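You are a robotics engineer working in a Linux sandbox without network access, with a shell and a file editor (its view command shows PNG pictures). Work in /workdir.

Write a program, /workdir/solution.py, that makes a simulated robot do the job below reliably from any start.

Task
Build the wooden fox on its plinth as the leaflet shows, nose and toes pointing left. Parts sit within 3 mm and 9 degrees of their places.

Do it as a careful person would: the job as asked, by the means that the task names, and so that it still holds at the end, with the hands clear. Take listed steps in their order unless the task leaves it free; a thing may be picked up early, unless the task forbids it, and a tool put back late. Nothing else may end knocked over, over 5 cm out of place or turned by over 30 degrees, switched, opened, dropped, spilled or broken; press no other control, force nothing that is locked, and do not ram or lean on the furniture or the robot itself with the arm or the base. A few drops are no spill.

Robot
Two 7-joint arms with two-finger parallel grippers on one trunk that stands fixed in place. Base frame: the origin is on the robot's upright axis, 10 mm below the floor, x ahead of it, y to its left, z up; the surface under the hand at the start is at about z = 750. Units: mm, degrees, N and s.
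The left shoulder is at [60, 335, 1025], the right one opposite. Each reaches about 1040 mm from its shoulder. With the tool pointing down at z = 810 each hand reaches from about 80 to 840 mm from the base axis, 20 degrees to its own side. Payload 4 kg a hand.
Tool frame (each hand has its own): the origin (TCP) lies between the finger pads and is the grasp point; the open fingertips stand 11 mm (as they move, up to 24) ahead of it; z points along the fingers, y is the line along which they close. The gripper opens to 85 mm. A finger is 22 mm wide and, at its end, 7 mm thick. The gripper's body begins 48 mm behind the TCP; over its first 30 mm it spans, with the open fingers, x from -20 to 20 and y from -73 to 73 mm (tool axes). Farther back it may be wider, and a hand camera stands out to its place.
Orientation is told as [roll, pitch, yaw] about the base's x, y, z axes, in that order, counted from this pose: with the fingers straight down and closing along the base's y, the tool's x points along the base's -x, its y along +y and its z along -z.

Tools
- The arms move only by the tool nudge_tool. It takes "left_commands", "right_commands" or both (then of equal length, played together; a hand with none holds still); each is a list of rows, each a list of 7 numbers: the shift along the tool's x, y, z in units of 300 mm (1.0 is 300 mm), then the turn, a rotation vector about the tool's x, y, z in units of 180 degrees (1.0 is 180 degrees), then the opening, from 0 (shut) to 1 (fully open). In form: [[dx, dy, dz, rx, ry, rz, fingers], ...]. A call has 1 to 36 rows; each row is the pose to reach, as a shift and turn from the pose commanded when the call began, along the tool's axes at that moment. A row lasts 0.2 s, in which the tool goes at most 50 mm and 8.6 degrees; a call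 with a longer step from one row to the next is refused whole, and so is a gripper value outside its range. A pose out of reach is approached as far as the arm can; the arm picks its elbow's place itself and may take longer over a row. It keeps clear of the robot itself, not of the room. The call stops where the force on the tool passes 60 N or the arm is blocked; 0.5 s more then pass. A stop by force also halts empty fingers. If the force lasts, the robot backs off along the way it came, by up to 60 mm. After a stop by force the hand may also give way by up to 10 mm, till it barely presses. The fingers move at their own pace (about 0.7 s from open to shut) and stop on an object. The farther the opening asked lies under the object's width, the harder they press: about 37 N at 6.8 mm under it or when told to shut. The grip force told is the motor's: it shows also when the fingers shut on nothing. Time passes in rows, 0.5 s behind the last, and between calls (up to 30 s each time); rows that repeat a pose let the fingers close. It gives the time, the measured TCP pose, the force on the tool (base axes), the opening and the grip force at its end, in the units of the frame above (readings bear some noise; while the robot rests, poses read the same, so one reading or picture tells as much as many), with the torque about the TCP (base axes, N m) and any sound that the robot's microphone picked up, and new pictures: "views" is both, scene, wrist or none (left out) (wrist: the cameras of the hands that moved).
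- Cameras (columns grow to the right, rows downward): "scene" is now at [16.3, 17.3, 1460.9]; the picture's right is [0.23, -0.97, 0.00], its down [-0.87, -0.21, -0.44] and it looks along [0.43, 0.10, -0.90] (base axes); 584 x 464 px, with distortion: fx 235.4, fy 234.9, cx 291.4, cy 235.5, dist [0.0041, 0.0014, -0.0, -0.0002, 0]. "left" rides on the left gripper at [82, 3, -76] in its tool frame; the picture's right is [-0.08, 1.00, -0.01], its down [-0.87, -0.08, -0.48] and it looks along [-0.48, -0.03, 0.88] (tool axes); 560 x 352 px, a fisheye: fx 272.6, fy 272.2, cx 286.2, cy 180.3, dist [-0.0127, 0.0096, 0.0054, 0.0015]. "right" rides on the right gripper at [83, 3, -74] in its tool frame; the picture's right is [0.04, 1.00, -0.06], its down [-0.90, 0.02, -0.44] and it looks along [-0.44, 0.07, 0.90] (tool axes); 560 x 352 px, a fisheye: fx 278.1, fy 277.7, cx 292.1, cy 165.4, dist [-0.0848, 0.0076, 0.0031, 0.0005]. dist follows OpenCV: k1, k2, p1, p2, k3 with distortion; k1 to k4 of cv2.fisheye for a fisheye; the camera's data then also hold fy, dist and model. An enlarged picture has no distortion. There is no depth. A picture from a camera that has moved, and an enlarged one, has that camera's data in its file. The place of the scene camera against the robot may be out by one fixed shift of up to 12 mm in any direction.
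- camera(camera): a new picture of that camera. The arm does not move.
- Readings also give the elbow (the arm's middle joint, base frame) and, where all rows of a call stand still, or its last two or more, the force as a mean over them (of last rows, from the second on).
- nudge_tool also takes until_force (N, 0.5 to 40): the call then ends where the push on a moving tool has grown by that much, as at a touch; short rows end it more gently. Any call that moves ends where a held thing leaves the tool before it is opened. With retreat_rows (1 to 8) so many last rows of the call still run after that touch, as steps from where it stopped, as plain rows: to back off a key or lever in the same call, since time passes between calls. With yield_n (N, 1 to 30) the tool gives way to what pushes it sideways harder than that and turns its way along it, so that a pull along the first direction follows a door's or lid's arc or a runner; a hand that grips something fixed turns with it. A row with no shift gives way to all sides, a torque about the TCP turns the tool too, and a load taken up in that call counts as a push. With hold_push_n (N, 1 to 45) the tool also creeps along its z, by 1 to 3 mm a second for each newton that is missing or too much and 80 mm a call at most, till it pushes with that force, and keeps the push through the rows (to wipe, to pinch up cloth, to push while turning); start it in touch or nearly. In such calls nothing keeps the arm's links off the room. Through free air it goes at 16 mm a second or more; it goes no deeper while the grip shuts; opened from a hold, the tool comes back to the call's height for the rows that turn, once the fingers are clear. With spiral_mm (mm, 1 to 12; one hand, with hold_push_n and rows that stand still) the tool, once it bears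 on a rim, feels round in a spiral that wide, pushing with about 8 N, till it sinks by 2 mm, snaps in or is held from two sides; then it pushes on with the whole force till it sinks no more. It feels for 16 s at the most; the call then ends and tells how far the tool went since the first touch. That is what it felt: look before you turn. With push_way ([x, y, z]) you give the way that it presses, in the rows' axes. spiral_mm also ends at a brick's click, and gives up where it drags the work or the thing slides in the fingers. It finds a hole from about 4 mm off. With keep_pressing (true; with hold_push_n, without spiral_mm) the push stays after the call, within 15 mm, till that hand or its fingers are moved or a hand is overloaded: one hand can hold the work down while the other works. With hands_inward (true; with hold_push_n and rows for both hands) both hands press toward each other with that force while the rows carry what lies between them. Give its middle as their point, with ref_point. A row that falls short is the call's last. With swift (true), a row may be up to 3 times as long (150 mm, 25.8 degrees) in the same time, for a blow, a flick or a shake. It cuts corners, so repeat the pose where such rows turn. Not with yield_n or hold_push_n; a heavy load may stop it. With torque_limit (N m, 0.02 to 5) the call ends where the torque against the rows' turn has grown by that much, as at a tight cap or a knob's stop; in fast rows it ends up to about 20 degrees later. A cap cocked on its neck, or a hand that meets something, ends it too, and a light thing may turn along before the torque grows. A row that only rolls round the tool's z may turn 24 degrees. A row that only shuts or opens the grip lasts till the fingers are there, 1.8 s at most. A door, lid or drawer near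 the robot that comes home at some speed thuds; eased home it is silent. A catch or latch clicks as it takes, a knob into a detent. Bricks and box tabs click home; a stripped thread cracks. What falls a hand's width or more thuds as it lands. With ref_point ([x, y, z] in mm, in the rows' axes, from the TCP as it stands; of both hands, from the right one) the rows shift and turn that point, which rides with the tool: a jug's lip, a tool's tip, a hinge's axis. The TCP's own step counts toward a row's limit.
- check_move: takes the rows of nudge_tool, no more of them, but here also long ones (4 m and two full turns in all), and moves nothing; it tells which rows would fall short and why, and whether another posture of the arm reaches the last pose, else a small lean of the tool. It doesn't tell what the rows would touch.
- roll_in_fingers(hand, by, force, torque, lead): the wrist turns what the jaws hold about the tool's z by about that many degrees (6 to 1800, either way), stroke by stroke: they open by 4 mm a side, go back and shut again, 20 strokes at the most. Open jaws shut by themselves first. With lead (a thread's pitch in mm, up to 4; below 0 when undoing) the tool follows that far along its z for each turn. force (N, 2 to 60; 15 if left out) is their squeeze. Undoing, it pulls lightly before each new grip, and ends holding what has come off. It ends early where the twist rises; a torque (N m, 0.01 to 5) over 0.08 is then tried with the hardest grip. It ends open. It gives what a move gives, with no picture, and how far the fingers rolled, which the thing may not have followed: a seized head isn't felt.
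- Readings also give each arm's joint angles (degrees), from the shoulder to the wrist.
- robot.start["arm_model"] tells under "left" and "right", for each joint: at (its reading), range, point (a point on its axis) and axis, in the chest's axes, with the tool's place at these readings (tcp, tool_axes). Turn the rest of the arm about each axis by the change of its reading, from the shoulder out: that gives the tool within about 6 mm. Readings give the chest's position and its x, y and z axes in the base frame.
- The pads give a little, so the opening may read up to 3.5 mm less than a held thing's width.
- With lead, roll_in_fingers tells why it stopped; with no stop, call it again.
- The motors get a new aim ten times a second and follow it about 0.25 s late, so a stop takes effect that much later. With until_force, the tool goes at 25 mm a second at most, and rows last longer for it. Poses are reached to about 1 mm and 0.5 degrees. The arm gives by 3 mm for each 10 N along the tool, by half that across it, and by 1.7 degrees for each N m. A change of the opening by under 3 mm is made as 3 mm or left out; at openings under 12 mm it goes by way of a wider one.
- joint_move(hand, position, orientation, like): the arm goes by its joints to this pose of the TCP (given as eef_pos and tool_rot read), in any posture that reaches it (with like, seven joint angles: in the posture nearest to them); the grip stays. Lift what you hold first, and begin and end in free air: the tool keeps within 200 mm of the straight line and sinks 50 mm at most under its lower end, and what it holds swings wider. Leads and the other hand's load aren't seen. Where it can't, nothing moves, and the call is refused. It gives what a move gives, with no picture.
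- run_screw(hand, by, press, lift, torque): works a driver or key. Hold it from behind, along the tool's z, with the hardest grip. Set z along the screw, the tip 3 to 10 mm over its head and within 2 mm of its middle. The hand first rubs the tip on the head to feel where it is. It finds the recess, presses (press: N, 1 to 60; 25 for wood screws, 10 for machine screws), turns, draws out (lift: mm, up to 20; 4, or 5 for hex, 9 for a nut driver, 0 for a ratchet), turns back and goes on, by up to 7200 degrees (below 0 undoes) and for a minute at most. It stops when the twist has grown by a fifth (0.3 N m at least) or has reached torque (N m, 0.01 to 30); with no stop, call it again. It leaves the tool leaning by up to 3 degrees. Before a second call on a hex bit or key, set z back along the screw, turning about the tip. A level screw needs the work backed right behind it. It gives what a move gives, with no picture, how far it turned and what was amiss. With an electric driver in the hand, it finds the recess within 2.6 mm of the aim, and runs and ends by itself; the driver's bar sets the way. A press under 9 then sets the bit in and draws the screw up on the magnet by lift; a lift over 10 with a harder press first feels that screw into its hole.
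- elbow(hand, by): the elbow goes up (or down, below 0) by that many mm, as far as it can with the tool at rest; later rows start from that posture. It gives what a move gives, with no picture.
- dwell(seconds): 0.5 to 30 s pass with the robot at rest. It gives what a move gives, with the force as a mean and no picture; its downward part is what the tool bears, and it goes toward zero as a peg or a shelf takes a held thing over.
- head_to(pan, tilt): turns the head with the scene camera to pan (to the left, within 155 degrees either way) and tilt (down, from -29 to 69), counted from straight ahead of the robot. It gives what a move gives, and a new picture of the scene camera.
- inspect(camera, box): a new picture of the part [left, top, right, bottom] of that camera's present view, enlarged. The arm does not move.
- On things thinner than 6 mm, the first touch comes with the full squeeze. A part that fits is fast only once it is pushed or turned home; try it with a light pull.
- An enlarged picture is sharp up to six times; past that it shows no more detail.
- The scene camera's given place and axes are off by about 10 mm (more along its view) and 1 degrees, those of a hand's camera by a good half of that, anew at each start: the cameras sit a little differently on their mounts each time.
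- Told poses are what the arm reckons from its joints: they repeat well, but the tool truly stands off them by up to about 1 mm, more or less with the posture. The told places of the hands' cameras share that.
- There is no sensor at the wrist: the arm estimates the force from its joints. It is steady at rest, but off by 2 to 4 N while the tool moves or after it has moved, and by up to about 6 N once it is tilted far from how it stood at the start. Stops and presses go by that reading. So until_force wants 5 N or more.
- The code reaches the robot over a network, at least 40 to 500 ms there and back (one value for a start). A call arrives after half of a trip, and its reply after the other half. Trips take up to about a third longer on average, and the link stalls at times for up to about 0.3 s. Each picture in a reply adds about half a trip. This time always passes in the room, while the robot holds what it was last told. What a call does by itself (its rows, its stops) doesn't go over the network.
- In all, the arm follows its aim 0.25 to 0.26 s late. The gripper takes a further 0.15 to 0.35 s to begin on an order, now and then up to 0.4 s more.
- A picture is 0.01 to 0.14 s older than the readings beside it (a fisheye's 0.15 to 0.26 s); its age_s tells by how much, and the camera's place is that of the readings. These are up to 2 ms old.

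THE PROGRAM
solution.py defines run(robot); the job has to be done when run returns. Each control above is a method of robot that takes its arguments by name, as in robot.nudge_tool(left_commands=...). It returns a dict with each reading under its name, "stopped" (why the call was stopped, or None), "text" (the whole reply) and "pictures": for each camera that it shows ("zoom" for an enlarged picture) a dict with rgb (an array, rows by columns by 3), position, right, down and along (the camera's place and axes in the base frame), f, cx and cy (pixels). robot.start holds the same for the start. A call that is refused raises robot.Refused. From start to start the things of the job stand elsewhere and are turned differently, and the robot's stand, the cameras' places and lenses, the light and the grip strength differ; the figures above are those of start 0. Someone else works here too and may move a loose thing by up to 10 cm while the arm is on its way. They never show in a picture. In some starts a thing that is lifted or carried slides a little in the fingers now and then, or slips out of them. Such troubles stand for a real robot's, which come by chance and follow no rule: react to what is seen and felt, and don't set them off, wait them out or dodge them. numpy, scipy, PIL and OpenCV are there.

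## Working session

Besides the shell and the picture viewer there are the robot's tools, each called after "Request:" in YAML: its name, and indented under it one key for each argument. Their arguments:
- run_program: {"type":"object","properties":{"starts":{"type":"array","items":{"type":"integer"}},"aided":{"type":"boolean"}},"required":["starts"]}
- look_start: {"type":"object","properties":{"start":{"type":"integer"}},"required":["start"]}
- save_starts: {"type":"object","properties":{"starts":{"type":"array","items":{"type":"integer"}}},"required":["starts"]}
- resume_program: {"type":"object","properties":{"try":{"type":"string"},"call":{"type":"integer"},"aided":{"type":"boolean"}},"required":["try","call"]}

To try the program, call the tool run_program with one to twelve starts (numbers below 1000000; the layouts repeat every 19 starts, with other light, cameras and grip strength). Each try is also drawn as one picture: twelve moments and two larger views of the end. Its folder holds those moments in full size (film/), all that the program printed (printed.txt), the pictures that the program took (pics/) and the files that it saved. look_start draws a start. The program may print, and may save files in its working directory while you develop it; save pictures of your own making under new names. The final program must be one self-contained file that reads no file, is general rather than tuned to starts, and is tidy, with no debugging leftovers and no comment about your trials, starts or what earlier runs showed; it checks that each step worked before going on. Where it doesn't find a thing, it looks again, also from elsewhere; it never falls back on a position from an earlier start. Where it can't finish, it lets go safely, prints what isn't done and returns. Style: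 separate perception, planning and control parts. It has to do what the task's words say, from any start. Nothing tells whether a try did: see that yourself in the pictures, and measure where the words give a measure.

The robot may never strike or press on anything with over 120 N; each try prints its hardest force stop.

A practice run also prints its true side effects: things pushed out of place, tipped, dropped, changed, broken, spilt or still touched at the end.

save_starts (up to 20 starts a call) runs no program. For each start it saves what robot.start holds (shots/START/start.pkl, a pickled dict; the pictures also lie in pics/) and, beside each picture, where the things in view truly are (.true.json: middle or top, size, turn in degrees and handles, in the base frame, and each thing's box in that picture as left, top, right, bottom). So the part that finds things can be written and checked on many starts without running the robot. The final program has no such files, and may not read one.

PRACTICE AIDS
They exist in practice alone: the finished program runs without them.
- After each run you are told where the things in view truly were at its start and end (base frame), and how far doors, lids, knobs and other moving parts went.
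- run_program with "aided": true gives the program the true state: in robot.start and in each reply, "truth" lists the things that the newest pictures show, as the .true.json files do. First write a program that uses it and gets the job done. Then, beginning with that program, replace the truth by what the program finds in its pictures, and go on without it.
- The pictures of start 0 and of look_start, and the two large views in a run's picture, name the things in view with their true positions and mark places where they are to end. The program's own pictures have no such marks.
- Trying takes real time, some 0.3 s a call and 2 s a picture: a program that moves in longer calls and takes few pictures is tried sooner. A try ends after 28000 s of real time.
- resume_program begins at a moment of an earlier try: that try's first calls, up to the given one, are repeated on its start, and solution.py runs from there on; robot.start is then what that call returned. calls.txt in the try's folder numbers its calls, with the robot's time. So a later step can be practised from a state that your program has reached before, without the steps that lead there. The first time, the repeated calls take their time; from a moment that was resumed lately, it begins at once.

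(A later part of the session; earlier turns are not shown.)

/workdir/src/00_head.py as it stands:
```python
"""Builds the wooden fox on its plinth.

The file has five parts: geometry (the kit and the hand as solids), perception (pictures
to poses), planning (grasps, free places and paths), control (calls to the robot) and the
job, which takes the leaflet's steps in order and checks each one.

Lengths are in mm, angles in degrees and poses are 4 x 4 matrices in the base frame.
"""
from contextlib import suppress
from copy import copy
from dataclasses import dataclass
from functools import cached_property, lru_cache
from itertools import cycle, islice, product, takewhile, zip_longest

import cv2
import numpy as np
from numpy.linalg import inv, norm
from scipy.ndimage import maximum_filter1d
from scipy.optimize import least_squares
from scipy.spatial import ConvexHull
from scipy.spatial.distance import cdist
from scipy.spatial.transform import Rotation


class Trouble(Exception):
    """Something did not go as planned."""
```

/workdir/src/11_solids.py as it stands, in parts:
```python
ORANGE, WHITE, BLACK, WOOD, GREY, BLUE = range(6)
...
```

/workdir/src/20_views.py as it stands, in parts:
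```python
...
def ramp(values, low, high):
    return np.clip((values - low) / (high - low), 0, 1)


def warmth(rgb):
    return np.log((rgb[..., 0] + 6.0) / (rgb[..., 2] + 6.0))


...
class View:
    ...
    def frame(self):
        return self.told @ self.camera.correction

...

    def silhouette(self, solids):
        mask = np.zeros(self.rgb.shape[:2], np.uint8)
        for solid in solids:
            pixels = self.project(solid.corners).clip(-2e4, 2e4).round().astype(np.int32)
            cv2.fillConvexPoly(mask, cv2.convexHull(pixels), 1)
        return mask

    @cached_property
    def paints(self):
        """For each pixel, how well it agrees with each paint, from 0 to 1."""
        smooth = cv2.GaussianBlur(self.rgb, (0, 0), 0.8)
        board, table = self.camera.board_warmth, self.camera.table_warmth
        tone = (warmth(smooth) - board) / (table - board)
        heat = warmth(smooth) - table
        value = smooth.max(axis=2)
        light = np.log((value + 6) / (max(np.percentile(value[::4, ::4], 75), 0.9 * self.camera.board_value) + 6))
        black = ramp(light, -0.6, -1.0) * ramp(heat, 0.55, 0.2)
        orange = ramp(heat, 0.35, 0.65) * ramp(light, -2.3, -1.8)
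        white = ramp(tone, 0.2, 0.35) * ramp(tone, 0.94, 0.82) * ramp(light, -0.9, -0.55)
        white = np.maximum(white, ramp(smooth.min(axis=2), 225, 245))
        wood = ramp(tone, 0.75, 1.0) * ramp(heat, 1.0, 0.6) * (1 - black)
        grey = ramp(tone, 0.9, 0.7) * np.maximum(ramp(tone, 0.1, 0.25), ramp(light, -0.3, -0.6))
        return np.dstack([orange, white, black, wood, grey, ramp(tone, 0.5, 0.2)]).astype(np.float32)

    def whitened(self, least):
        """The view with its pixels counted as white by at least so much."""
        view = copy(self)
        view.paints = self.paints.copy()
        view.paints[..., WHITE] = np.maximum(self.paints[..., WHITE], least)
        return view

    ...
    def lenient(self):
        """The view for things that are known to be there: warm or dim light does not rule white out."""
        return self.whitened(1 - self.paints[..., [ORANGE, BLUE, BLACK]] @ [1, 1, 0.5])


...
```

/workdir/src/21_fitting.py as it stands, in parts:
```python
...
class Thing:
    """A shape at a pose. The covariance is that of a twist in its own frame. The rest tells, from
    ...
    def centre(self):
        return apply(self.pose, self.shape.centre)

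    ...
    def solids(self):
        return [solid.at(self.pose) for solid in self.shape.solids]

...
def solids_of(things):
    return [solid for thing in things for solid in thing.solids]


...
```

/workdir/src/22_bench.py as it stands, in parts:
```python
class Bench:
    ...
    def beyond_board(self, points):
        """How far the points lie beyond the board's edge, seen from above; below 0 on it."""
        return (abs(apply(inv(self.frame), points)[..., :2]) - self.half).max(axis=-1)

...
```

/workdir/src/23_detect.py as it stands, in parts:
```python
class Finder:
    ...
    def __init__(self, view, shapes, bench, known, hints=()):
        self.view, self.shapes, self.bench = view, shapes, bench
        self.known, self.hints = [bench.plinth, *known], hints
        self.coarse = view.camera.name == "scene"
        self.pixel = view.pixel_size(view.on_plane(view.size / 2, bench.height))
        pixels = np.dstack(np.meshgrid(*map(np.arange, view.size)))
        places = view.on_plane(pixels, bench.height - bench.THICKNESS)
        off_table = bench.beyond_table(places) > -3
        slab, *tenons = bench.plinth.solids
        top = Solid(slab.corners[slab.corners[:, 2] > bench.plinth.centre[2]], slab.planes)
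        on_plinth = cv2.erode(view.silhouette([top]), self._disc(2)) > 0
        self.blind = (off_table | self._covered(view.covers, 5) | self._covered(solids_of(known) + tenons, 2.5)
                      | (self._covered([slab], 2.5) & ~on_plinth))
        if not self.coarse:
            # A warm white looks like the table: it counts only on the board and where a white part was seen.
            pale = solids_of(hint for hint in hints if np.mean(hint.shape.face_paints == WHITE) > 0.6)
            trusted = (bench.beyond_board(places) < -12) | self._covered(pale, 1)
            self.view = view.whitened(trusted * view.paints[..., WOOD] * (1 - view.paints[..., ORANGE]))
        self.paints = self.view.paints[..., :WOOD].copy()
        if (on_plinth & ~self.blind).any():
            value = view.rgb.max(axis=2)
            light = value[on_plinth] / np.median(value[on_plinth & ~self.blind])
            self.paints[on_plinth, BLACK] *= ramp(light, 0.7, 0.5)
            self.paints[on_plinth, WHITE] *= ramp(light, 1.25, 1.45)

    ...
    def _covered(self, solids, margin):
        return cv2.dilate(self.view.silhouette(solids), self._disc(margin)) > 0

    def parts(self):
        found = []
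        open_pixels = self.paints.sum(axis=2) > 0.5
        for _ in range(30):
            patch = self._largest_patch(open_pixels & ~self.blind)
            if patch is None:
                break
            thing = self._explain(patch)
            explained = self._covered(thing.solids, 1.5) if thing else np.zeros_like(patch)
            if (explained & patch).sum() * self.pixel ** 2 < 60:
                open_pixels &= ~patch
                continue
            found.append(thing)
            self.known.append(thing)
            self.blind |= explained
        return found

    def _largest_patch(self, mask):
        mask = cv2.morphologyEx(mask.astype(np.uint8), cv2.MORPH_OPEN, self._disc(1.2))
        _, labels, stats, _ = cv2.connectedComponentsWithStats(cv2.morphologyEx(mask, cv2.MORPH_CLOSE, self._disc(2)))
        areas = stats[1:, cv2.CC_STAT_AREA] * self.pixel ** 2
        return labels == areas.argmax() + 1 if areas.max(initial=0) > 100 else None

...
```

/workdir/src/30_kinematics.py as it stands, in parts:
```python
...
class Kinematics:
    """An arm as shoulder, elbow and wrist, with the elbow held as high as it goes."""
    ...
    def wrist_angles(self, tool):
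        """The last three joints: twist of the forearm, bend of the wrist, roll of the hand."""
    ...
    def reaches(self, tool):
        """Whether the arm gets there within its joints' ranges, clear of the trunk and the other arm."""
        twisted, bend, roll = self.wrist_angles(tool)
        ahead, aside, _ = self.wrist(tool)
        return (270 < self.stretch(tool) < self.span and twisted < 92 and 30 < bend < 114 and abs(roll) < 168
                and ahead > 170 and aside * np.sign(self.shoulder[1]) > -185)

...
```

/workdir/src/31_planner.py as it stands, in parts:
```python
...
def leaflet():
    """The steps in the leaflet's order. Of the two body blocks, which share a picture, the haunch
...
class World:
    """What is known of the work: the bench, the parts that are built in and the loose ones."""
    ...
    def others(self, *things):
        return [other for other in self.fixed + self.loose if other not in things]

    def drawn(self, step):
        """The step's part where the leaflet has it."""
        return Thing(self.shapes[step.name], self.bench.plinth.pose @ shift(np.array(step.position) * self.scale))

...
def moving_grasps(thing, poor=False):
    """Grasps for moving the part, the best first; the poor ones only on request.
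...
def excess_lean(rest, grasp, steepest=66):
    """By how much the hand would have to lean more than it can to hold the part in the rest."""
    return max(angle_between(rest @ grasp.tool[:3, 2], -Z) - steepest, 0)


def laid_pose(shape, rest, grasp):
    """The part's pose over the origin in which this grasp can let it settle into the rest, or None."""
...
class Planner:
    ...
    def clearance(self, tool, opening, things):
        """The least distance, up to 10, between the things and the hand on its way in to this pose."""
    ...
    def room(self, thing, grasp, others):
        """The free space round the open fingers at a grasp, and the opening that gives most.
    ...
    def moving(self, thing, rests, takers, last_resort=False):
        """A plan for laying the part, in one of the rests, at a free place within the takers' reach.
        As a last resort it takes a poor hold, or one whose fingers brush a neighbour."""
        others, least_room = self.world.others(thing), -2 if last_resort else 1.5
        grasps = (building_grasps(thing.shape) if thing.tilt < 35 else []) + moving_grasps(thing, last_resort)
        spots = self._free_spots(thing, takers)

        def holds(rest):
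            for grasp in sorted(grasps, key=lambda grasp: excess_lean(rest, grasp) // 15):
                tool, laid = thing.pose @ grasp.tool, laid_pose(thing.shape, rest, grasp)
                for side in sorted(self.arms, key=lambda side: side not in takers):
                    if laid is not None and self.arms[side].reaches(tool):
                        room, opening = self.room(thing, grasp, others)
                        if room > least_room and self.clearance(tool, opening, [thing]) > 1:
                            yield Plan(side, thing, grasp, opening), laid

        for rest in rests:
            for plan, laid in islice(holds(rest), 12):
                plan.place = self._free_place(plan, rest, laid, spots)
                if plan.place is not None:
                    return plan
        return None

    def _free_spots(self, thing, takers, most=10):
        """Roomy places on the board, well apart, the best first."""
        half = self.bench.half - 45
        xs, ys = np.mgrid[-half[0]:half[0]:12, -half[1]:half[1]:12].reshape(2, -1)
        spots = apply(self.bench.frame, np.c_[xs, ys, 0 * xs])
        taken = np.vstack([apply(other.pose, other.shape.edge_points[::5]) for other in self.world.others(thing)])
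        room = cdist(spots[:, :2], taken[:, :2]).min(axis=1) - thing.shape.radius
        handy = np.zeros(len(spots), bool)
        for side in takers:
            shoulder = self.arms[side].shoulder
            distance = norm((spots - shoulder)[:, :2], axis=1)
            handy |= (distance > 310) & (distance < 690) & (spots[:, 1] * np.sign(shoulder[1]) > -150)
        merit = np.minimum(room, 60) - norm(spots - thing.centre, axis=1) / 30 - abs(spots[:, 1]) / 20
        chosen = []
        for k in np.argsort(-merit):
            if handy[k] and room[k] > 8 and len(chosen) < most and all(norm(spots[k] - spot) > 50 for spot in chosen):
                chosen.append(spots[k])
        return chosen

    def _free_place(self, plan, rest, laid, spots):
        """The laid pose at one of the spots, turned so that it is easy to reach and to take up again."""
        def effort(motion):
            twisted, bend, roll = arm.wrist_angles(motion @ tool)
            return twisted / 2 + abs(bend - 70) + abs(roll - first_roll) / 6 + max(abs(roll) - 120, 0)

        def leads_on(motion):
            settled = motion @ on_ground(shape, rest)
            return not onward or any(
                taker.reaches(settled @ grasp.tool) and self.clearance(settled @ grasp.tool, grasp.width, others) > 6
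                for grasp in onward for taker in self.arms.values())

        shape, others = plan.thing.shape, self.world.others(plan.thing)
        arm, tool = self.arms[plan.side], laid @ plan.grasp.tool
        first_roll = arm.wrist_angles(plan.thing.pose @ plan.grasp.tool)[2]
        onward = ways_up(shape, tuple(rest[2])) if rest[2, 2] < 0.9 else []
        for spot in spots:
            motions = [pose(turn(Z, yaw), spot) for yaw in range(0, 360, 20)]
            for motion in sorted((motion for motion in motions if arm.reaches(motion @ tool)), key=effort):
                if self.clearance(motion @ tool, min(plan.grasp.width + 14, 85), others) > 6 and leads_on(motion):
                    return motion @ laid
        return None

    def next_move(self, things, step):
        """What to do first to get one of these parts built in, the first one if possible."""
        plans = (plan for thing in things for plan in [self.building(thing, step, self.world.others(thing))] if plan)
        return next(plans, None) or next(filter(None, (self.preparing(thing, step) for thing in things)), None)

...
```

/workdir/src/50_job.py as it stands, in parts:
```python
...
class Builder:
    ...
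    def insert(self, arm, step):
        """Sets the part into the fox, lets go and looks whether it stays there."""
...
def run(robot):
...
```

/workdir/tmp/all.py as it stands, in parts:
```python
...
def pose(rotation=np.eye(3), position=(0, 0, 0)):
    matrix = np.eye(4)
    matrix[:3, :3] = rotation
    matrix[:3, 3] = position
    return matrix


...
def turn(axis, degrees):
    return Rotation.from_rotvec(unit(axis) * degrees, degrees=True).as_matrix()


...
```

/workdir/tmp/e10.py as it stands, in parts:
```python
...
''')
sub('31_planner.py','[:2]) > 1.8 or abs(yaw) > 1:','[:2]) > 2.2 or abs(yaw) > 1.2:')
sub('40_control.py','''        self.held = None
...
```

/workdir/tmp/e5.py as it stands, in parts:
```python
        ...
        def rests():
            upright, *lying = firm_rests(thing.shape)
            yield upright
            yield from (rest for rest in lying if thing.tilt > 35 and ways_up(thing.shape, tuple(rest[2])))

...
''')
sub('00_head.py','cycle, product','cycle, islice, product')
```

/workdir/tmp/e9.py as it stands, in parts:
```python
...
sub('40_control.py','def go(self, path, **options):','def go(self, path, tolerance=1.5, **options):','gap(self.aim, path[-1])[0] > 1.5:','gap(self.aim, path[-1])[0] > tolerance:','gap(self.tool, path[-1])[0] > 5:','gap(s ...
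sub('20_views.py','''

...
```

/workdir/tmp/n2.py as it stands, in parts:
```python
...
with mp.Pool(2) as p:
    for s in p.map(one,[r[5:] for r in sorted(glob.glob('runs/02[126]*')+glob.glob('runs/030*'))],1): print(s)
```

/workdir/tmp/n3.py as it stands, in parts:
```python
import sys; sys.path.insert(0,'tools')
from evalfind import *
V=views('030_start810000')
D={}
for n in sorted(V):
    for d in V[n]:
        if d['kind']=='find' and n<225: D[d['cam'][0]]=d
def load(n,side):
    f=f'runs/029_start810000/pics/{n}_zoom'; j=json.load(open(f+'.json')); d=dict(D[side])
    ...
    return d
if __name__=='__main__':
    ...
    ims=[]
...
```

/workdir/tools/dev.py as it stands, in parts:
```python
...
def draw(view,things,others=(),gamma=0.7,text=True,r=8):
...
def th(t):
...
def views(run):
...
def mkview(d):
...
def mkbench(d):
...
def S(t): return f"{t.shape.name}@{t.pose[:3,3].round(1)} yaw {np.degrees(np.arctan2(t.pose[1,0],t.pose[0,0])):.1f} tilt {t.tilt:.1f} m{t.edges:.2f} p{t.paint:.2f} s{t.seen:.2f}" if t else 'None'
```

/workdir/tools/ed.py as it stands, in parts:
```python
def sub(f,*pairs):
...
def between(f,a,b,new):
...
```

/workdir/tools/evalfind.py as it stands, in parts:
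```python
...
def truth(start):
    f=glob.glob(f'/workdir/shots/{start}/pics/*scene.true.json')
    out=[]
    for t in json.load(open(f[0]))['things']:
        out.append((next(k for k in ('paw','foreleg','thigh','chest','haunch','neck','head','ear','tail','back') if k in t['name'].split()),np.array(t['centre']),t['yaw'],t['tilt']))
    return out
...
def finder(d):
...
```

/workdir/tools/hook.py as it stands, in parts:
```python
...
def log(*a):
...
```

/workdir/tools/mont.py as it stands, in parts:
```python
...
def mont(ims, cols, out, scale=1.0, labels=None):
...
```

View /workdir/tmp/m.png

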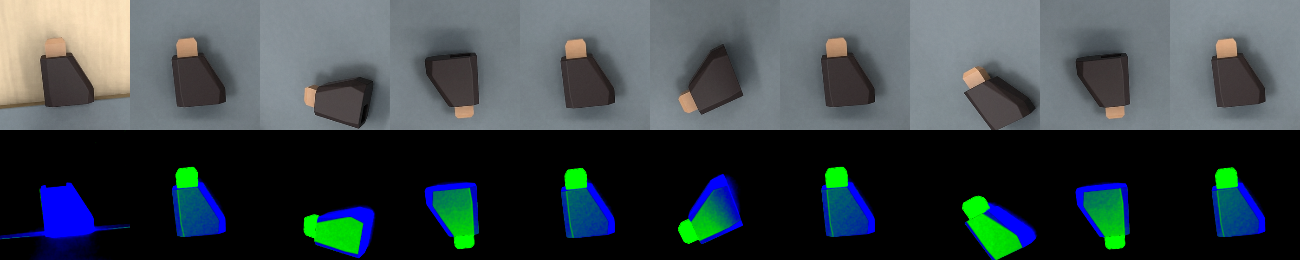

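```bash
cd /workdir && cat > tmp/n4.py <<'E'
import sys; sys.path.insert(0,'tmp')
from n3 import *
st=pickle.load(open('shots/11/start.pkl','rb')); arms={s:Kinematics(st,s) for s in ('left','right')}
for n in (238,297,323,468,513):
    d=load(n,'left'); b=mkbench(d); w=World(b); pl=Planner(w,arms); steps=leaflet()
    for s in steps[:3]: w.built[s]=w.drawn(s)
    w.loose=[Thing(w.shapes[t[0]],*t[2:]) for t in D['left']['hints'] if t[0]!='paw']
    r=[t for t in finder(d).parts() if t.shape.name=='paw' and t.tilt>45]
    if not r: continue
    t=Thing(w.shapes['paw'],r[0].pose); w.loose.append(t); print(n,S(t),w.scale)
    up=t.shape.rests[0]; G=moving_grasps(t,True); print(' best merit',G[0].merit,len(G))
    for g in G:
        l=laid_pose(t.shape,up,g)
        if l is not None:
            T=t.pose@g.tool; print('  merit %.1f w %.1f exc %.0f'%(g.merit,g.width,excess_lean(up,g)),T[:3,2].round(2),{s:(a.reaches(T),np.round(a.wrist_angles(T)).tolist()) for s,a in arms.items()},np.round(pl.room(t,g,w.others(t)),1),round(pl.clearance(T,g.width+14,[t]),1))
    p=pl.next_move([t],steps[3]); print(' plan',p.side,S(Thing(t.shape,p.place)),p.grasp.merit)
E
python3 tmp/n4.py | sed 's/np.True_/T/g; s/np.False_/F/g' | cut -c1-190
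```

```text
238 paw@[286.7 466.  746.5] yaw 180.0 tilt 90.0 m0.00 p0.00 s0.00 1.0337475711207507
 best merit 2.776845317726522 457
  merit -0.2 w 26.8 exc 0 [-0.   -0.5  -0.87] {'left': (T, [25.0, 46.0, -15.0]), 'right': (F, [7.0, 116.0, -15.0])} [ 7.  40.8] 7.1
  merit -0.7 w 26.8 exc 0 [-0.   -0.5  -0.87] {'left': (T, [25.0, 46.0, -15.0]), 'right': (F, [7.0, 116.0, -15.0])} [ 7.  40.8] 7.1
  merit -2.4 w 26.8 exc 0 [-0.   -0.87 -0.5 ] {'left': (F, [25.0, 78.0, 170.0]), 'right': (F, [16.0, 140.0, 161.0])} [-10.   40.8] -10
  merit -2.6 w 26.8 exc 0 [-0.   -0.87 -0.5 ] {'left': (F, [25.0, 78.0, 170.0]), 'right': (F, [16.0, 140.0, 161.0])} [-10.   40.8] -10
 plan left paw@[437.  408.2 747.3] yaw -40.0 tilt 0.0 m0.00 p0.00 s0.00 -0.22687899411468315
297 paw@[340.3 -67.  755. ] yaw 99.8 tilt 90.1 m0.00 p0.00 s0.00 1.0337475711207507
 best merit 2.7475003277272485 455
  merit -0.3 w 26.8 exc 0 [-0.49 -0.08 -0.87] {'left': (T, [24.0, 71.0, -37.0]), 'right': (T, [12.0, 70.0, 16.0])} [ 7.  40.8] 7.1
  merit -0.7 w 26.8 exc 0 [-0.49 -0.08 -0.87] {'left': (T, [24.0, 71.0, -37.0]), 'right': (T, [12.0, 70.0, 16.0])} [ 7.  40.8] 7.1
  merit -2.1 w 26.8 exc 0 [-0.85 -0.15 -0.5 ] {'left': (T, [37.0, 104.0, 145.0]), 'right': (T, [17.0, 109.0, -165.0])} [-10.   40.8] -10
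  merit -2.2 w 26.8 exc 0 [-0.85 -0.15 -0.5 ] {'left': (T, [37.0, 104.0, 145.0]), 'right': (T, [17.0, 109.0, -165.0])} [-10.   40.8] -10
 plan left paw@[437.  408.2 747.3] yaw -40.0 tilt 0.0 m0.00 p0.00 s0.00 -0.28246809538556394
323 paw@[340.6 -67.5 754.9] yaw 99.2 tilt 90.1 m0.00 p0.00 s0.00 1.0337475711207507
 best merit 2.7536921470169244 455
  merit -0.3 w 26.8 exc 0 [-0.49 -0.08 -0.87] {'left': (T, [23.0, 71.0, -37.0]), 'right': (T, [12.0, 70.0, 16.0])} [ 7.  40.8] 7.1
  merit -0.8 w 26.8 exc 0 [-0.49 -0.08 -0.87] {'left': (T, [23.0, 71.0, -37.0]), 'right': (T, [12.0, 70.0, 16.0])} [ 7.  40.8] 7.1
  merit -2.1 w 26.8 exc 0 [-0.85 -0.14 -0.5 ] {'left': (T, [36.0, 105.0, 145.0]), 'right': (T, [17.0, 109.0, -165.0])} [-10.   40.8] -10
  merit -2.2 w 26.8 exc 0 [-0.85 -0.14 -0.5 ] {'left': (T, [36.0, 105.0, 145.0]), 'right': (T, [17.0, 109.0, -165.0])} [-10.   40.8] -10
 plan left paw@[437.  408.2 747.3] yaw -40.0 tilt 0.0 m0.00 p0.00 s0.00 -0.2755543203865686
```

```bash
cd /workdir && grep -n "paints\|BLACK\|lenient" src/21_fitting.py src/22_bench.py src/11_solids.py; sed -n '/def paint_agreement/,/^def /p;/^def locate/,/^def /p' src/21_fitting.py | head -60; sed -n '/def adopt_colours/,/def /p' src/22_bench.py; grep -n '"paw"' -A4 src/11_solids.py
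```

```text
src/21_fitting.py:68:    whole.edge_paints = np.vstack([thing.shape.edge_paints for thing in things])[::2]
src/21_fitting.py:71:    whole.face_paints = np.hstack([thing.shape.face_paints for thing in things])[::4]
src/21_fitting.py:94:    """The points of a thing's edges that a view shows, with the paints on their two sides."""
src/21_fitting.py:101:        strong = rim | (shape.edge_paints[:, 0] != shape.edge_paints[:, 1])
src/21_fitting.py:103:        shading = np.where(shape.edge_paints[:, 0] == BLACK, 0.3, 0.7) * ramp(norm(along, axis=1), 0.25, 0.8)
src/21_fitting.py:115:        self.inner, self.outer = shape.edge_paints[kept, front], shape.edge_paints[kept, 1 - front]
src/21_fitting.py:139:        tints, rows = sample(view.paints, grid), np.arange(len(grid))
src/21_fitting.py:156:    return view.paints[rows, columns, shape.face_paints[kept]] @ facing[kept] / max(facing[kept].sum(), 1)
src/21_fitting.py:220:    view = view.lenient
src/11_solids.py:2:ORANGE, WHITE, BLACK, WOOD, GREY, BLUE = range(6)
src/11_solids.py:56:        [(0, 0)], lambda normal: BLACK),
src/11_solids.py:82:        paint=lambda normal: BLACK if normal[2] > 0.25 else ORANGE, reversible=True),
src/11_solids.py:105:        paints = [design.paint] + [lambda normal: WOOD] * len(feet)
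src/11_solids.py:109:        self._sample_edges(hulls, paints)
src/11_solids.py:110:        self._sample_faces(hulls, paints)
src/11_solids.py:120:    def _sample_edges(self, hulls, paints):
src/11_solids.py:123:        for hull, paint in zip(hulls, paints):
src/11_solids.py:131:        self.edge_points, self.edge_normals, self.edge_paints = map(np.array, (points, normals, colours))
src/11_solids.py:133:    def _sample_faces(self, hulls, paints, count=720):
src/11_solids.py:136:        colours = np.array([paint(n) for hull, paint in zip(hulls, paints) for n in hull.equations[:, :3]])
src/11_solids.py:147:        self.face_normals, self.face_paints = normals[faces[chosen]], colours[faces[chosen]]
def paint_agreement(view, thing, covers):
    """The share of the thing's visible surface that shows the paint that it should have."""
    shape = thing.shape
    points = apply(thing.pose, shape.face_points)
    facing = np.einsum("ij,ij->i", shape.face_normals @ thing.pose[:3, :3].T, unit(view.eye - points))
    pixels = view.project(points)
    kept = np.flatnonzero((facing > 0) & view.inside(pixels))
    kept = kept[unhidden(points[kept], thing.solids + covers, view.eye)]
    columns, rows = pixels[kept].round().astype(int).T
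    return view.paints[rows, columns, shape.face_paints[kept]] @ facing[kept] / max(facing[kept].sum(), 1)


GOOD_MATCH, LEAST_MATCH = 0.72, 0.55
TRIAL_STEPS = 1.2 * np.random.default_rng(0).standard_normal((400, 6))


def fit(view, guess, others=()):
def locate(view, expected, others=(), shifts=2.5, turns=5, axes=np.eye(3)):
    """Finds a thing near its expected pose and weighs the two; None if it is not there.

    A clear sighting that the expected pose cannot account for stands alone: the thing has moved.
    """
    view = view.lenient
    thing = max((fit(view, Thing(expected.shape, expected.pose, factor * expected.covariance), others)
                 for factor in (6, 1)), key=lambda near: near.edges)
    if thing.edges < 0.8:
        far = search(view, expected.unsure(shifts, turns, axes), others, tries=6)
        thing = far if far.edges > max(thing.edges + 0.05, LEAST_MATCH) else thing
    if thing.edges < 0.45 or thing.paint < 0.15 or thing.seen < 0.1:
        return None
    sight = turn_between(Z, thing.centre - view.eye)
    weakness = max(0.7 / thing.edges, 1) ** 4
    thing.covariance = weakness * (thing.covariance + thing.spread((0.15, 0.15, 0.7), 0.6, sight))
    miss = untwist(inv(expected.pose) @ thing.pose)
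    sureness = inv(expected.covariance + thing.covariance)
    if miss @ sureness @ miss > 25:
        return thing if thing.edges > LEAST_MATCH else None
    gain = expected.covariance @ sureness
    thing.pose, thing.covariance = expected.pose @ twist(gain @ miss), gain @ thing.covariance
    return thing
    def adopt_colours(self, view, scene):
        """Sets the colour cast of the view's camera by the board in it and the table round that.
        If too little of the table shows, the two differ as they do for the scene camera."""
        pixels = np.argwhere(view.silhouette(view.covers) == 0)[::29, ::-1]
        colours, places = view.rgb[pixels[:, 1], pixels[:, 0]], view.on_plane(pixels, self.height)
        board = colours[self.beyond_board(places) < -20]
        table = colours[(abs(self.beyond_board(places) - 35) < 20) & (self.beyond_table(places) < 0)]
        camera = view.camera
        camera.board_value = np.median(board.max(axis=1))
        camera.board_warmth = np.percentile(warmth(board), 30)
        camera.table_warmth = camera.board_warmth + scene.table_warmth - scene.board_warmth
        if len(table) > 100:
            camera.table_warmth = max(np.median(warmth(table)), camera.table_warmth)


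def sight_plinth(view, guesses):
54:    "paw": Design(
55-        ring(0, -18, 7.9, 8, 3.1) + ring(24, -7.9, 7.9, 8, 2.1) + [(-18, 4.2, 7), (-14.9, 8, 6.7)],
56-        [(0, 0)], lambda normal: BLACK),
57-    "foreleg": Design(
58-        ring(0, -8.4, 8.4, 8, 2.2) + ring(28, -11, 11, 8.5, 2) + block((-11, 11), (4.5,), (16.5,)),
```

```bash
cd /workdir && cat > tmp/n5.py <<'E'
import sys; sys.path.insert(0,'tmp')
from n3 import *
st=pickle.load(open('shots/11/start.pkl','rb')); arms={s:Kinematics(st,s) for s in ('left','right')}
for n in (238,297):
    d=load(n,'left'); b=mkbench(d); w=World(b); pl=Planner(w,arms); steps=leaflet()
    for s in steps[:3]: w.built[s]=w.drawn(s)
    w.loose=[Thing(w.shapes[t[0]],*t[2:]) for t in D['left']['hints'] if t[0]!='paw']
    r=[t for t in finder(d).parts() if t.shape.name=='paw' and t.tilt>45]
    t=Thing(w.shapes['paw'],r[0].pose); w.loose.append(t); print(n,S(t),len(w.loose),b.frame[:2,3],b.half)
    up=t.shape.rests[0]; g=next(g for g in moving_grasps(t) if laid_pose(t.shape,up,g) is not None); tool=laid_pose(t.shape,up,g)@g.tool
    t0=time.time()
    for sp in pl._free_spots(t,set(arms),most=40):
        o=[]
        for s,a in arms.items():
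            M=[pose(turn(Z,y),sp)@tool for y in range(0,360,20)]; M=[m for m in M if a.reaches(m)]
            c=[pl.clearance(m,41,w.others(t)) for m in M]; o.append((len(M),sum(x>6 for x in c),round(max(c,default=-99))))
        print('  ',sp[:2].round(),np.ravel(o))
    print(time.time()-t0)
E
python3 tmp/n5.py; sed -n '/def drawn_in/,/def adopt/p' src/22_bench.py
```

```text
238 paw@[286.7 466.  746.5] yaw 180.0 tilt 90.0 m0.00 p0.00 s0.00 14 [388.58  82.5 ] [165.98 377.17]
   [434. 411.] [ 7  1 10  1  0 -8]
   [352. -70.] [  3   0 -10   4   0 -10]
   [268. -70.] [4 0 1 3 0 1]
   [423. 242.] [  7   0  -4   2   0 -10]
   [351. 218.] [  4   0  -1   2   0 -10]
   [328.  74.] [  4   0 -10   3   0 -10]
   [506. 411.] [  6   0  -5   0   0 -99]
   [268.  62.] [ 4  0 -4  4  0 -4]
   [ 401. -178.] [  3   0 -10   7   0   3]
   [508. -57.] [  3   0 -10   5   0  -1]
   [339. 158.] [  7   0  -4   3   0 -10]
   [412. -58.] [  3   0 -10   5   0 -10]
   [374. 410.] [ 5  0 -8  1  0 -3]
   [ 376. -118.] [ 3  0 -9  7  0 -8]
   [352.  26.] [  4   0 -10   3   0 -10]
   [ 377. -226.] [  3   0 -10   6   0  -3]
   [ 509. -165.] [ 2  0 -3  6  0 -4]
   [483. 231.] [  7   0  -2   2   0 -10]
   [ 461. -189.] [  2   0 -10   7   0  -7]
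   [508.   3.] [  4   0 -10   4   0  -3]
   [434. 351.] [ 9  3 10  1  0  1]
   [508.  63.] [  6   0 -10   3   0   4]
   [507. 123.] [  7   0 -10   3   0   1]
0.44435834884643555
297 paw@[340.3 -67.  755. ] yaw 99.8 tilt 90.1 m0.00 p0.00 s0.00 14 [388.58  82.5 ] [165.98 377.17]
   [352. -70.] [  3   0 -10   4   0 -10]
   [268. -70.] [4 0 1 3 0 1]
   [ 401. -178.] [  3   0 -10   7   0   3]
   [340.  62.] [  4   0 -10   3   0 -10]
   [508. -57.] [  3   0 -10   5   0  -1]
   [412. -58.] [  3   0 -10   5   0 -10]
   [280.  62.] [ 3  0 -8  4  0 -8]
   [ 376. -118.] [ 3  0 -9  7  0 -8]
   [434. 411.] [ 7  1 10  1  0 -8]
   [435. 243.] [  7   0  -3   2   0 -10]
   [ 377. -226.] [  3   0 -10   5   0  -3]
   [339. 194.] [  3   0  -9   2   0 -10]
   [ 509. -165.] [ 2  0 -3  6  0 -5]
   [352. -10.] [  3   0 -10   3   0 -10]
   [ 461. -189.] [  2   0 -10   7   0  -8]
   [375. 230.] [  5   0  -3   3   0 -10]
   [351. 122.] [  7   0 -10   4   0 -10]
   [506. 411.] [  6   0  -5   0   0 -99]
   [508.   3.] [  4   0 -10   4   0  -3]
   [508.  63.] [  6   0 -10   3   0   4]
   [507. 123.] [  7   0 -10   3   0   0]
   [374. 410.] [ 5  0 -8  1  0 -4]
   [495. 231.] [  7   0   3   2   0 -10]
   [434. 351.] [ 9  3 10  1  0  1]
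0.4142138957977295
    def drawn_in(self, tool, opening=85, margin=5):
        """The pose shifted till the hand is over the table or in front of it, clear of walls and leaflet."""
        corners = hand_corners(inv(self.frame) @ tool, opening)[:, :2]
        inward = (np.maximum(self.low + margin - corners.min(axis=0), 0) * (0, 1)
                  - np.maximum(corners.max(axis=0) - self.high + margin, 0))
        return shift(self.frame[:3, :2] @ inward) @ tool

    def grid(self, rows, columns):
        """The middles of so many like cells of the table, in the bench's frame."""
        shares = [((row + 0.5) / rows, (column + 0.5) / columns) for column in range(columns) for row in range(rows)]
        return np.c_[self.low + (self.high - self.low) * shares, np.zeros(len(shares))]

    def plinth_guesses(self, view):
        return [self.plinth, self._darkest_patch(view, self.plinth.shape)]

    def _darkest_patch(self, view, shape):
        """A rough pose of the plinth: the plinth-sized patch of the board that is darkest."""
        cells, rgb = self._from_above(view)
        value = rgb.max(axis=2)
        on_board = (abs(cells[..., :2]) < self.half).all(axis=2) & view.inside(view.project(apply(self.frame, cells)))
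        light = value / np.percentile(value[on_board], 60)
        dark = ramp(light, 0.9, 0.7) * ramp(light, 0.25, 0.35) * on_board * (warmth(rgb) < view.camera.table_warmth)
        share = cv2.blur(dark, (200 // self.CELL, 100 // self.CELL))
        middle = apply(self.frame, cells[share >= 0.95 * share.max()].mean(axis=0))
        middle = view.on_plane(view.project(middle), self.height + 8)
        return Thing(shape, pose(self.frame[:3, :3] @ turn(Z, -90), middle) @ shift(-shape.centre))

    def adopt_colours(self, view, scene):
```

```bash
cd /workdir && sed -i "s#shots/{start}/pics#shots/{int(start)%19}/pics#" tools/evalfind.py && cat > tmp/n6.py <<'E'
import sys; sys.path.insert(0,'tools')
from evalfind import *
def one(run):
    V=views(run); A={k:[] for k in ('paw','tip','plinth')}
    for n in sorted(V):
        for d in V[n]:
            if d['kind']!='find' or n>700 or d['cam'][0]=='scene': continue
            v=mkview(d); b=mkbench(d); c=v.camera
            sm=cv2.GaussianBlur(v.rgb,(0,0),0.8); tone=(warmth(sm)-c.board_warmth)/(c.table_warmth-c.board_warmth); val=sm.max(2)
            light=np.log((val+6)/(max(np.percentile(val[::4,::4],75),.9*c.board_value)+6))
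            for t in [th(t) for t in d['result']]:
                if t.match>0.7 and t.shape.name in A:
                    m=(cv2.erode(v.silhouette(t.solids[:1]),np.ones((5,5)))>0)&(cv2.dilate(v.silhouette(t.solids[1:]+v.covers),np.ones((7,7)))==0)
                    A[t.shape.name]+=list(np.c_[light[m],tone[m]][::7])
    s=run[4:].replace('start','')
    for k,q in (('paw',[50,90,98]),('tip',[2,10,50])):
        if A[k]: a=np.array(A[k]); s+=f" | {k} light {np.percentile(a[:,0],q).round(2)} tone {np.percentile(a[:,1],[10,50,90]).round(2)}"
    return ' '.join(s.split()).replace('0.','.')
with mp.Pool(2) as p:
    for s in p.map(one,[r[5:] for r in sorted(glob.glob('runs/02[126]*')+glob.glob('runs/030*'))],1): print(s)
E
timeout 560 python3 tmp/n6.py; sed -n 128,146p src/21_fitting.py
```

```text
2013 | paw light [-1.44 -1.17 -1.01] tone [.51 .63 .8 ] | tip light [-.36 -.21 .09] tone [.58 .62 .71]
2014 | paw light [-1.58 -1.22 -1.11] tone [.51 .75 .86] | tip light [-.34 -.2 .03] tone [.68 .72 .76]
2015 | paw light [-1.39 -1.07 -1.01] tone [.43 .54 .64] | tip light [-.51 -.39 -. ] tone [.55 .6 .67]
2016 | paw light [-1.21 -.89 -.77] tone [.39 .6 .72] | tip light [-.22 -.11 .18] tone [.58 .7 .77]
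2017 | paw light [-1.27 -.98 -.8 ] tone [.41 .54 .66] | tip light [-.44 -.21 .07] tone [.59 .63 .69]
2018 | paw light [-1.23 -.99 -.87] tone [.62 .84 1.01] | tip light [-.44 -.29 -.01] tone [.67 .75 .83]
2019 | paw light [-1.5 -1.23 -1.1 ] tone [.53 .7 .81] | tip light [-.63 -.32 .04] tone [.68 .7 .76]
2020 | paw light [-1.6 -1.22 -1.11] tone [.5 .81 1.13]
2021 | paw light [-1.43 -1.09 -.97] tone [.44 .56 .71] | tip light [-.5 -.33 .17] tone [.5 .52 .56]
2022 | paw light [-1.51 -1.13 -1.02] tone [.57 .68 .8 ] | tip light [-.54 -.47 -.23] tone [.62 .66 .81]
2023 | paw light [-1.39 -1.06 -.89] tone [.37 .5 .7 ] | tip light [-.25 -.05 .08] tone [.5 .53 .6 ]
2026 | paw light [-1.35 -1.07 -.98] tone [.56 .66 .84] | tip light [-.25 -.17 -. ] tone [.66 .78 .9 ]
2020 | paw light [-1.57 -1.24 -1.1 ] tone [.38 .58 .88] | tip light [-.51 -.23 -.05] tone [.62 .64 .71]
40005 | paw light [-1.23 -.79 -.68] tone [.51 .6 .69] | tip light [-.38 -.19 .12] tone [.62 .74 .82]
40006 | paw light [-1.18 -1.02 -.86] tone [.54 .64 .8 ] | tip light [-.16 -.03 .13] tone [.63 .67 .7 ]
40008 | paw light [-1.41 -1.01 -.93] tone [.28 .52 .6 ] | tip light [-.33 -.14 .13] tone [.61 .7 .79]
40009 | paw light [-1.51 -1.2 -1.08] tone [.44 .52 .65] | tip light [-.59 -.36 -.07] tone [.46 .49 .69]
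40010 | paw light [-1.49 -1.25 -1.11] tone [.52 .62 .72] | tip light [-.33 -.13 .11] tone [.62 .66 .71]
40011 | paw light [-1.55 -1.28 -1.15] tone [.6 .74 .9 ] | tip light [-.22 -.14 . ] tone [.69 .73 .78]
40012 | paw light [-1.61 -1.19 -1.06] tone [.49 .61 .71] | tip light [-.38 -.28 -.04] tone [.69 .76 .81]
700013 | paw light [-1.67 -1.24 -1.03] tone [.41 .63 .75] | tip light [-.2 -.02 .22] tone [.61 .64 .66]
700018 | paw light [-1.34 -1.06 -.89] tone [.46 .68 .8 ] | tip light [-.48 -.35 .07] tone [.56 .69 .77]
700019 | paw light [-1.28 -.98 -.9 ] tone [.46 .63 .75] | tip light [-.24 -.11 .17] tone [.5 .65 .71]
700020 | paw light [-1.31 -.95 -.86] tone [.44 .61 .72] | tip light [-.32 -.14 .21] tone [.67 .72 .79]
500007 | paw light [-1.47 -1.2 -1.04] tone [.41 .61 .73] | tip light [-.61 -.42 .05] tone [.59 .63 .69]
810000 | paw light [-1.28 -1.04 -.78] tone [.49 .56 .74] | tip light [-.38 -.2 . ] tone [.56 .61 .67]
810005 | paw light [-1.4 -.85 -.83] tone [.25 .48 .61] | tip light [-.43 -.3 .02] tone [.47 .59 .66]
        normals = self.normals.astype(np.float32)[:, None]
        grid = self.pixels.astype(np.float32)[:, None] + normals * steps[:, None]
        aside = normals[..., ::-1] * np.float32([1.5, -1.5])
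        profile = sum(sample(view.rgb, grid + side * aside) for side in (-1, 0, 1)) / 3
        difference = profile[:, 2:] - profile[:, :-2]
        change = np.sqrt(np.einsum("ijk,ijk->ij", difference, difference))
        before, peak, after = change[:, :-2], change[:, 1:-1], change[:, 2:]
        offsets = steps[2:-2] + (0.5 * (before - after) / np.minimum(before - 2 * peak + after, -1e-6)).clip(-1, 1)
        is_peak = (peak >= before) & (peak > after) & (peak > 0.3 * cv2.dilate(peak, np.ones((1, 7))))
        brightness = np.maximum(profile[:, 2:-2, 0], profile[:, 2:-2, 2]) + 30
        contrast = is_peak * np.maximum(peak - 3 * np.percentile(change[::4], 25), 0) / brightness
        tints, rows = sample(view.paints, grid), np.arange(len(grid))
        inner = tints[rows, :-4, self.inner]
        outer = np.where(self.rim[:, None], 1 - tints[rows, 4:, self.inner], tints[rows, 4:, self.outer])
        scores = (contrast / (contrast + 0.08) * (0.1 + 0.9 * inner) * (0.35 + 0.65 * outer)) ** 2
        best = np.argpartition(-scores, most, axis=1)[:, :most]
        return [table[rows[:, None], best] for table in (offsets, contrast, scores)]
```

```bash
cd /workdir && python3 - <<'E'
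import sys; sys.path.insert(0,'tools')
from ed import *
sub('20_views.py','''    @cached_property
    def paints(self):
        """For each pixel, how well it agrees with each paint, from 0 to 1."""
        smooth = cv2.GaussianBlur(self.rgb, (0, 0), 0.8)
''','''    @cached_property
    def smooth(self):
        return cv2.GaussianBlur(self.rgb, (0, 0), 0.8)

    @cached_property
    def light(self):
        """For each pixel, the logarithm of its brightness against that of the bench."""
        value = self.smooth.max(axis=2)
        return np.log((value + 6) / (max(np.percentile(value[::4, ::4], 75), 0.9 * self.camera.board_value) + 6))

    @cached_property
    def paints(self):
        """For each pixel, how well it agrees with each paint, from 0 to 1."""
        smooth, light = self.smooth, self.light
''','''        value = smooth.max(axis=2)
        light = np.log((value + 6) / (max(np.percentile(value[::4, ::4], 75), 0.9 * self.camera.board_value) + 6))
''','',
'''    def whitened(self, least):
        """The view with its pixels counted as white by at least so much."""''','''    def repainted(self, paint, least):
        """The view with its pixels agreeing with this paint by at least so much."""''',
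'view.paints[..., WHITE] = np.maximum(self.paints[..., WHITE], least)','view.paints[..., paint] = np.maximum(self.paints[..., paint], least)',
'self.whitened(1 - ','self.repainted(WHITE, 1 - ')
between('23_detect.py','''        if not self.coarse:
            # A warm white''','''        self.paints = self.view.paints[..., :WOOD].copy()''','''        on_board = bench.beyond_board(places) < -12
        pale = self._covered(solids_of(hint for hint in hints if np.mean(hint.shape.face_paints == WHITE) > 0.6), 1)
        self._mask_white_table((bench.beyond_board(places) > 0) & ~pale)
        if not self.coarse:
            orange, wood, blue = (view.paints[..., paint] for paint in (ORANGE, WOOD, BLUE))
            # A warm white looks like the table: it counts only on the board and where a white part was seen.
            warm_white = (on_board | pale) * wood * (1 - orange)
            # A well-lit black is no darker than a shadow on the board, but it is not blue.
            lit_black = (on_board & ~self._covered([slab], 2.5)) * (1 - blue - orange) * ramp(view.light, -0.35, -0.6)
            self.view = view.repainted(WHITE, warm_white).repainted(BLACK, lit_black)
''')
sub('23_detect.py','''    def parts(self):
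''','''    def _mask_white_table(self, table):
        """A pale or overlit table passes for white. Of white patches on it that are too large for
        a part, the prevailing shade is left out."""
        white, shade = table & (self.view.paints[..., WHITE] > 0.3), warmth(self.view.smooth)
        for _ in range(4):
            patch = self._largest_patch(white & ~self.blind, 2500)
            if patch is not None:
                self.blind |= white & (abs(shade - np.median(shade[patch & ~self.blind])) < 0.035)

    def parts(self):
''','def _largest_patch(self, mask):','def _largest_patch(self, mask, least_area=100):','if areas.max(initial=0) > 100 else None','if areas.max(initial=0) > least_area else None')

between('31_planner.py','''        for rest in rests:
            for plan, laid in islice(holds(rest), 12):''','''        half = self.bench.half - 45''','''        for rest in rests:
            tried = tee(islice(holds(rest), 12), 3)
            for options, spots, margin in zip(tried, (best_spots, all_spots, all_spots), (6, 6, 2.5)):
                for plan, laid in islice(options, 12 if spots is best_spots else 4):
                    plan.place = self._free_place(plan, rest, laid, spots, margin)
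                    if plan.place is not None:
                        return plan
        return None

    def _free_spots(self, thing, takers, spacing):
        """Roomy places on the board, so far apart, the best first."""
''')
sub('31_planner.py','''        spots = self._free_spots(thing, takers)
''','''        best_spots, all_spots = self._free_spots(thing, takers, 50)[:10], self._free_spots(thing, takers, 20)
''','''if handy[k] and room[k] > 8 and len(chosen) < most and all(norm(spots[k] - spot) > 50 for spot in chosen):''','''if handy[k] and room[k] > 8 and all(norm(spots[k] - spot) > spacing for spot in chosen):''',
'''    def _free_place(self, plan, rest, laid, spots):
        """The laid pose at one of the spots, turned so that it is easy to reach and to take up again."""''',
'''    def _free_place(self, plan, rest, laid, spots, margin):
        """The laid pose at one of the spots that leaves the hand this margin, turned so that it is
        easy to reach and to take up again."""''',
'''                if self.clearance(motion @ tool, min(plan.grasp.width + 14, 85), others) > 6 and leads_on(motion):''',
'''                if self.clearance(motion @ tool, opening, others) > margin and leads_on(motion):''',
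'''        arm, tool = self.arms[plan.side], laid @ plan.grasp.tool
''','''        arm, tool, opening = self.arms[plan.side], laid @ plan.grasp.tool, min(plan.grasp.width + 14, 85)
''')
sub('00_head.py','takewhile, zip_longest','takewhile, tee, zip_longest')
E
python3 tmp/n3.py | cut -c1-130
cat > tmp/n7.py <<'E'
import sys; sys.path.insert(0,'tools')
from evalfind import *
V=views('030_start810005'); ims=[]
for n in (59,61,351,353,378,382,455,754):
    d=[d for d in V[n] if d['kind']=='find'][0]; F=finder(d)
    pa=(F.paints[...,::-1]*255).astype(np.uint8); pa[F.blind]=128
    t0=time.time(); r=F.parts(); print(n,round(time.time()-t0,1),[S(t) for t in r if norm(t.centre[:2]-[398,478])<60],[t.shape.name for t in r])
    s=320/max(pa.shape[:2]); ims.append(np.vstack([cv2.resize(x,None,fx=s,fy=s,interpolation=cv2.INTER_AREA) for x in (draw(F.view,r,gamma=1),pa)]))
mont(ims,4,'tmp/m.png',0.9)
E
python3 tmp/n7.py
```

```text
dict_keys(['position', 'right', 'down', 'along', 'f', 'cx', 'cy', 'age_s']) {'scene': array([-0.12,  0.28,  0.  ]), 'left': array(
238 left [174. 208. 232.] ['paw@[286.7 466.  746.5] yaw 180.0 tilt 90.0 m0.90 p0.99 s1.00']
255 left [132. 127. 117.] ['paw@[340.  -67.  754.8] yaw 99.8 tilt 90.1 m0.83 p0.98 s1.00']
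259 left [143. 137. 128.] ['paw@[340.  -67.  755.4] yaw 100.0 tilt 90.0 m0.86 p0.96 s1.00']
280 left [129. 123. 115.] ['paw@[340.1 -66.9 755.4] yaw 99.8 tilt 90.0 m0.91 p0.97 s1.00']
297 left [136. 131. 122.] ['paw@[340.3 -67.  754.9] yaw 99.8 tilt 90.1 m0.82 p0.98 s1.00']
303 left [123. 119. 111.] ['paw@[339.7 -67.1 755.6] yaw 100.0 tilt 90.0 m0.90 p0.97 s1.00']
323 left [129. 124. 115.] ['paw@[340.6 -67.5 754.9] yaw 99.2 tilt 90.1 m0.83 p0.98 s1.00']
325 left [147. 141. 131.] ['paw@[340.7 -67.4 755.8] yaw 99.2 tilt 90.0 m0.90 p0.91 s1.00']
344 left [129. 123. 114.] ['paw@[340.3 -67.4 755.2] yaw 99.3 tilt 90.0 m0.90 p0.98 s1.00']
363 left [144. 138. 129.] ['paw@[340.4 -67.7 754.9] yaw 99.2 tilt 90.1 m0.82 p0.98 s1.00']
59 2.7 ['neck@[398.2 472.2 745.1] yaw -135.0 tilt 17.5 m0.75 p0.90 s1.00'] ['haunch', 'back', 'head', 'neck', 'paw', 'foreleg', 'foreleg', 'paw', 'ear']
61 0.8 ['neck@[398.2 472.3 745.1] yaw -135.2 tilt 17.5 m0.76 p0.88 s1.00'] ['back', 'neck']
351 1.4 ['neck@[398.1 472.2 745.1] yaw -135.1 tilt 17.4 m0.75 p0.90 s1.00'] ['head', 'neck', 'ear']
353 0.7 ['neck@[398.1 472.3 745.1] yaw -135.0 tilt 17.4 m0.76 p0.89 s1.00'] ['neck']
378 0.2 ['neck@[399.7 476.6 744.5] yaw -135.8 tilt 16.6 m0.88 p0.94 s0.66'] ['neck']
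382 1.0 ['neck@[399.9 474.9 743.8] yaw -135.3 tilt 16.3 m0.77 p0.95 s1.00'] ['neck']
455 1.3 ['neck@[400.8 474.8 744.3] yaw -135.6 tilt 17.0 m0.75 p0.99 s1.00'] ['neck']
754 3.1 ['neck@[400.9 475.7 744.1] yaw -135.4 tilt 17.0 m0.87 p0.94 s0.68'] ['neck', 'chest', 'chest']
```

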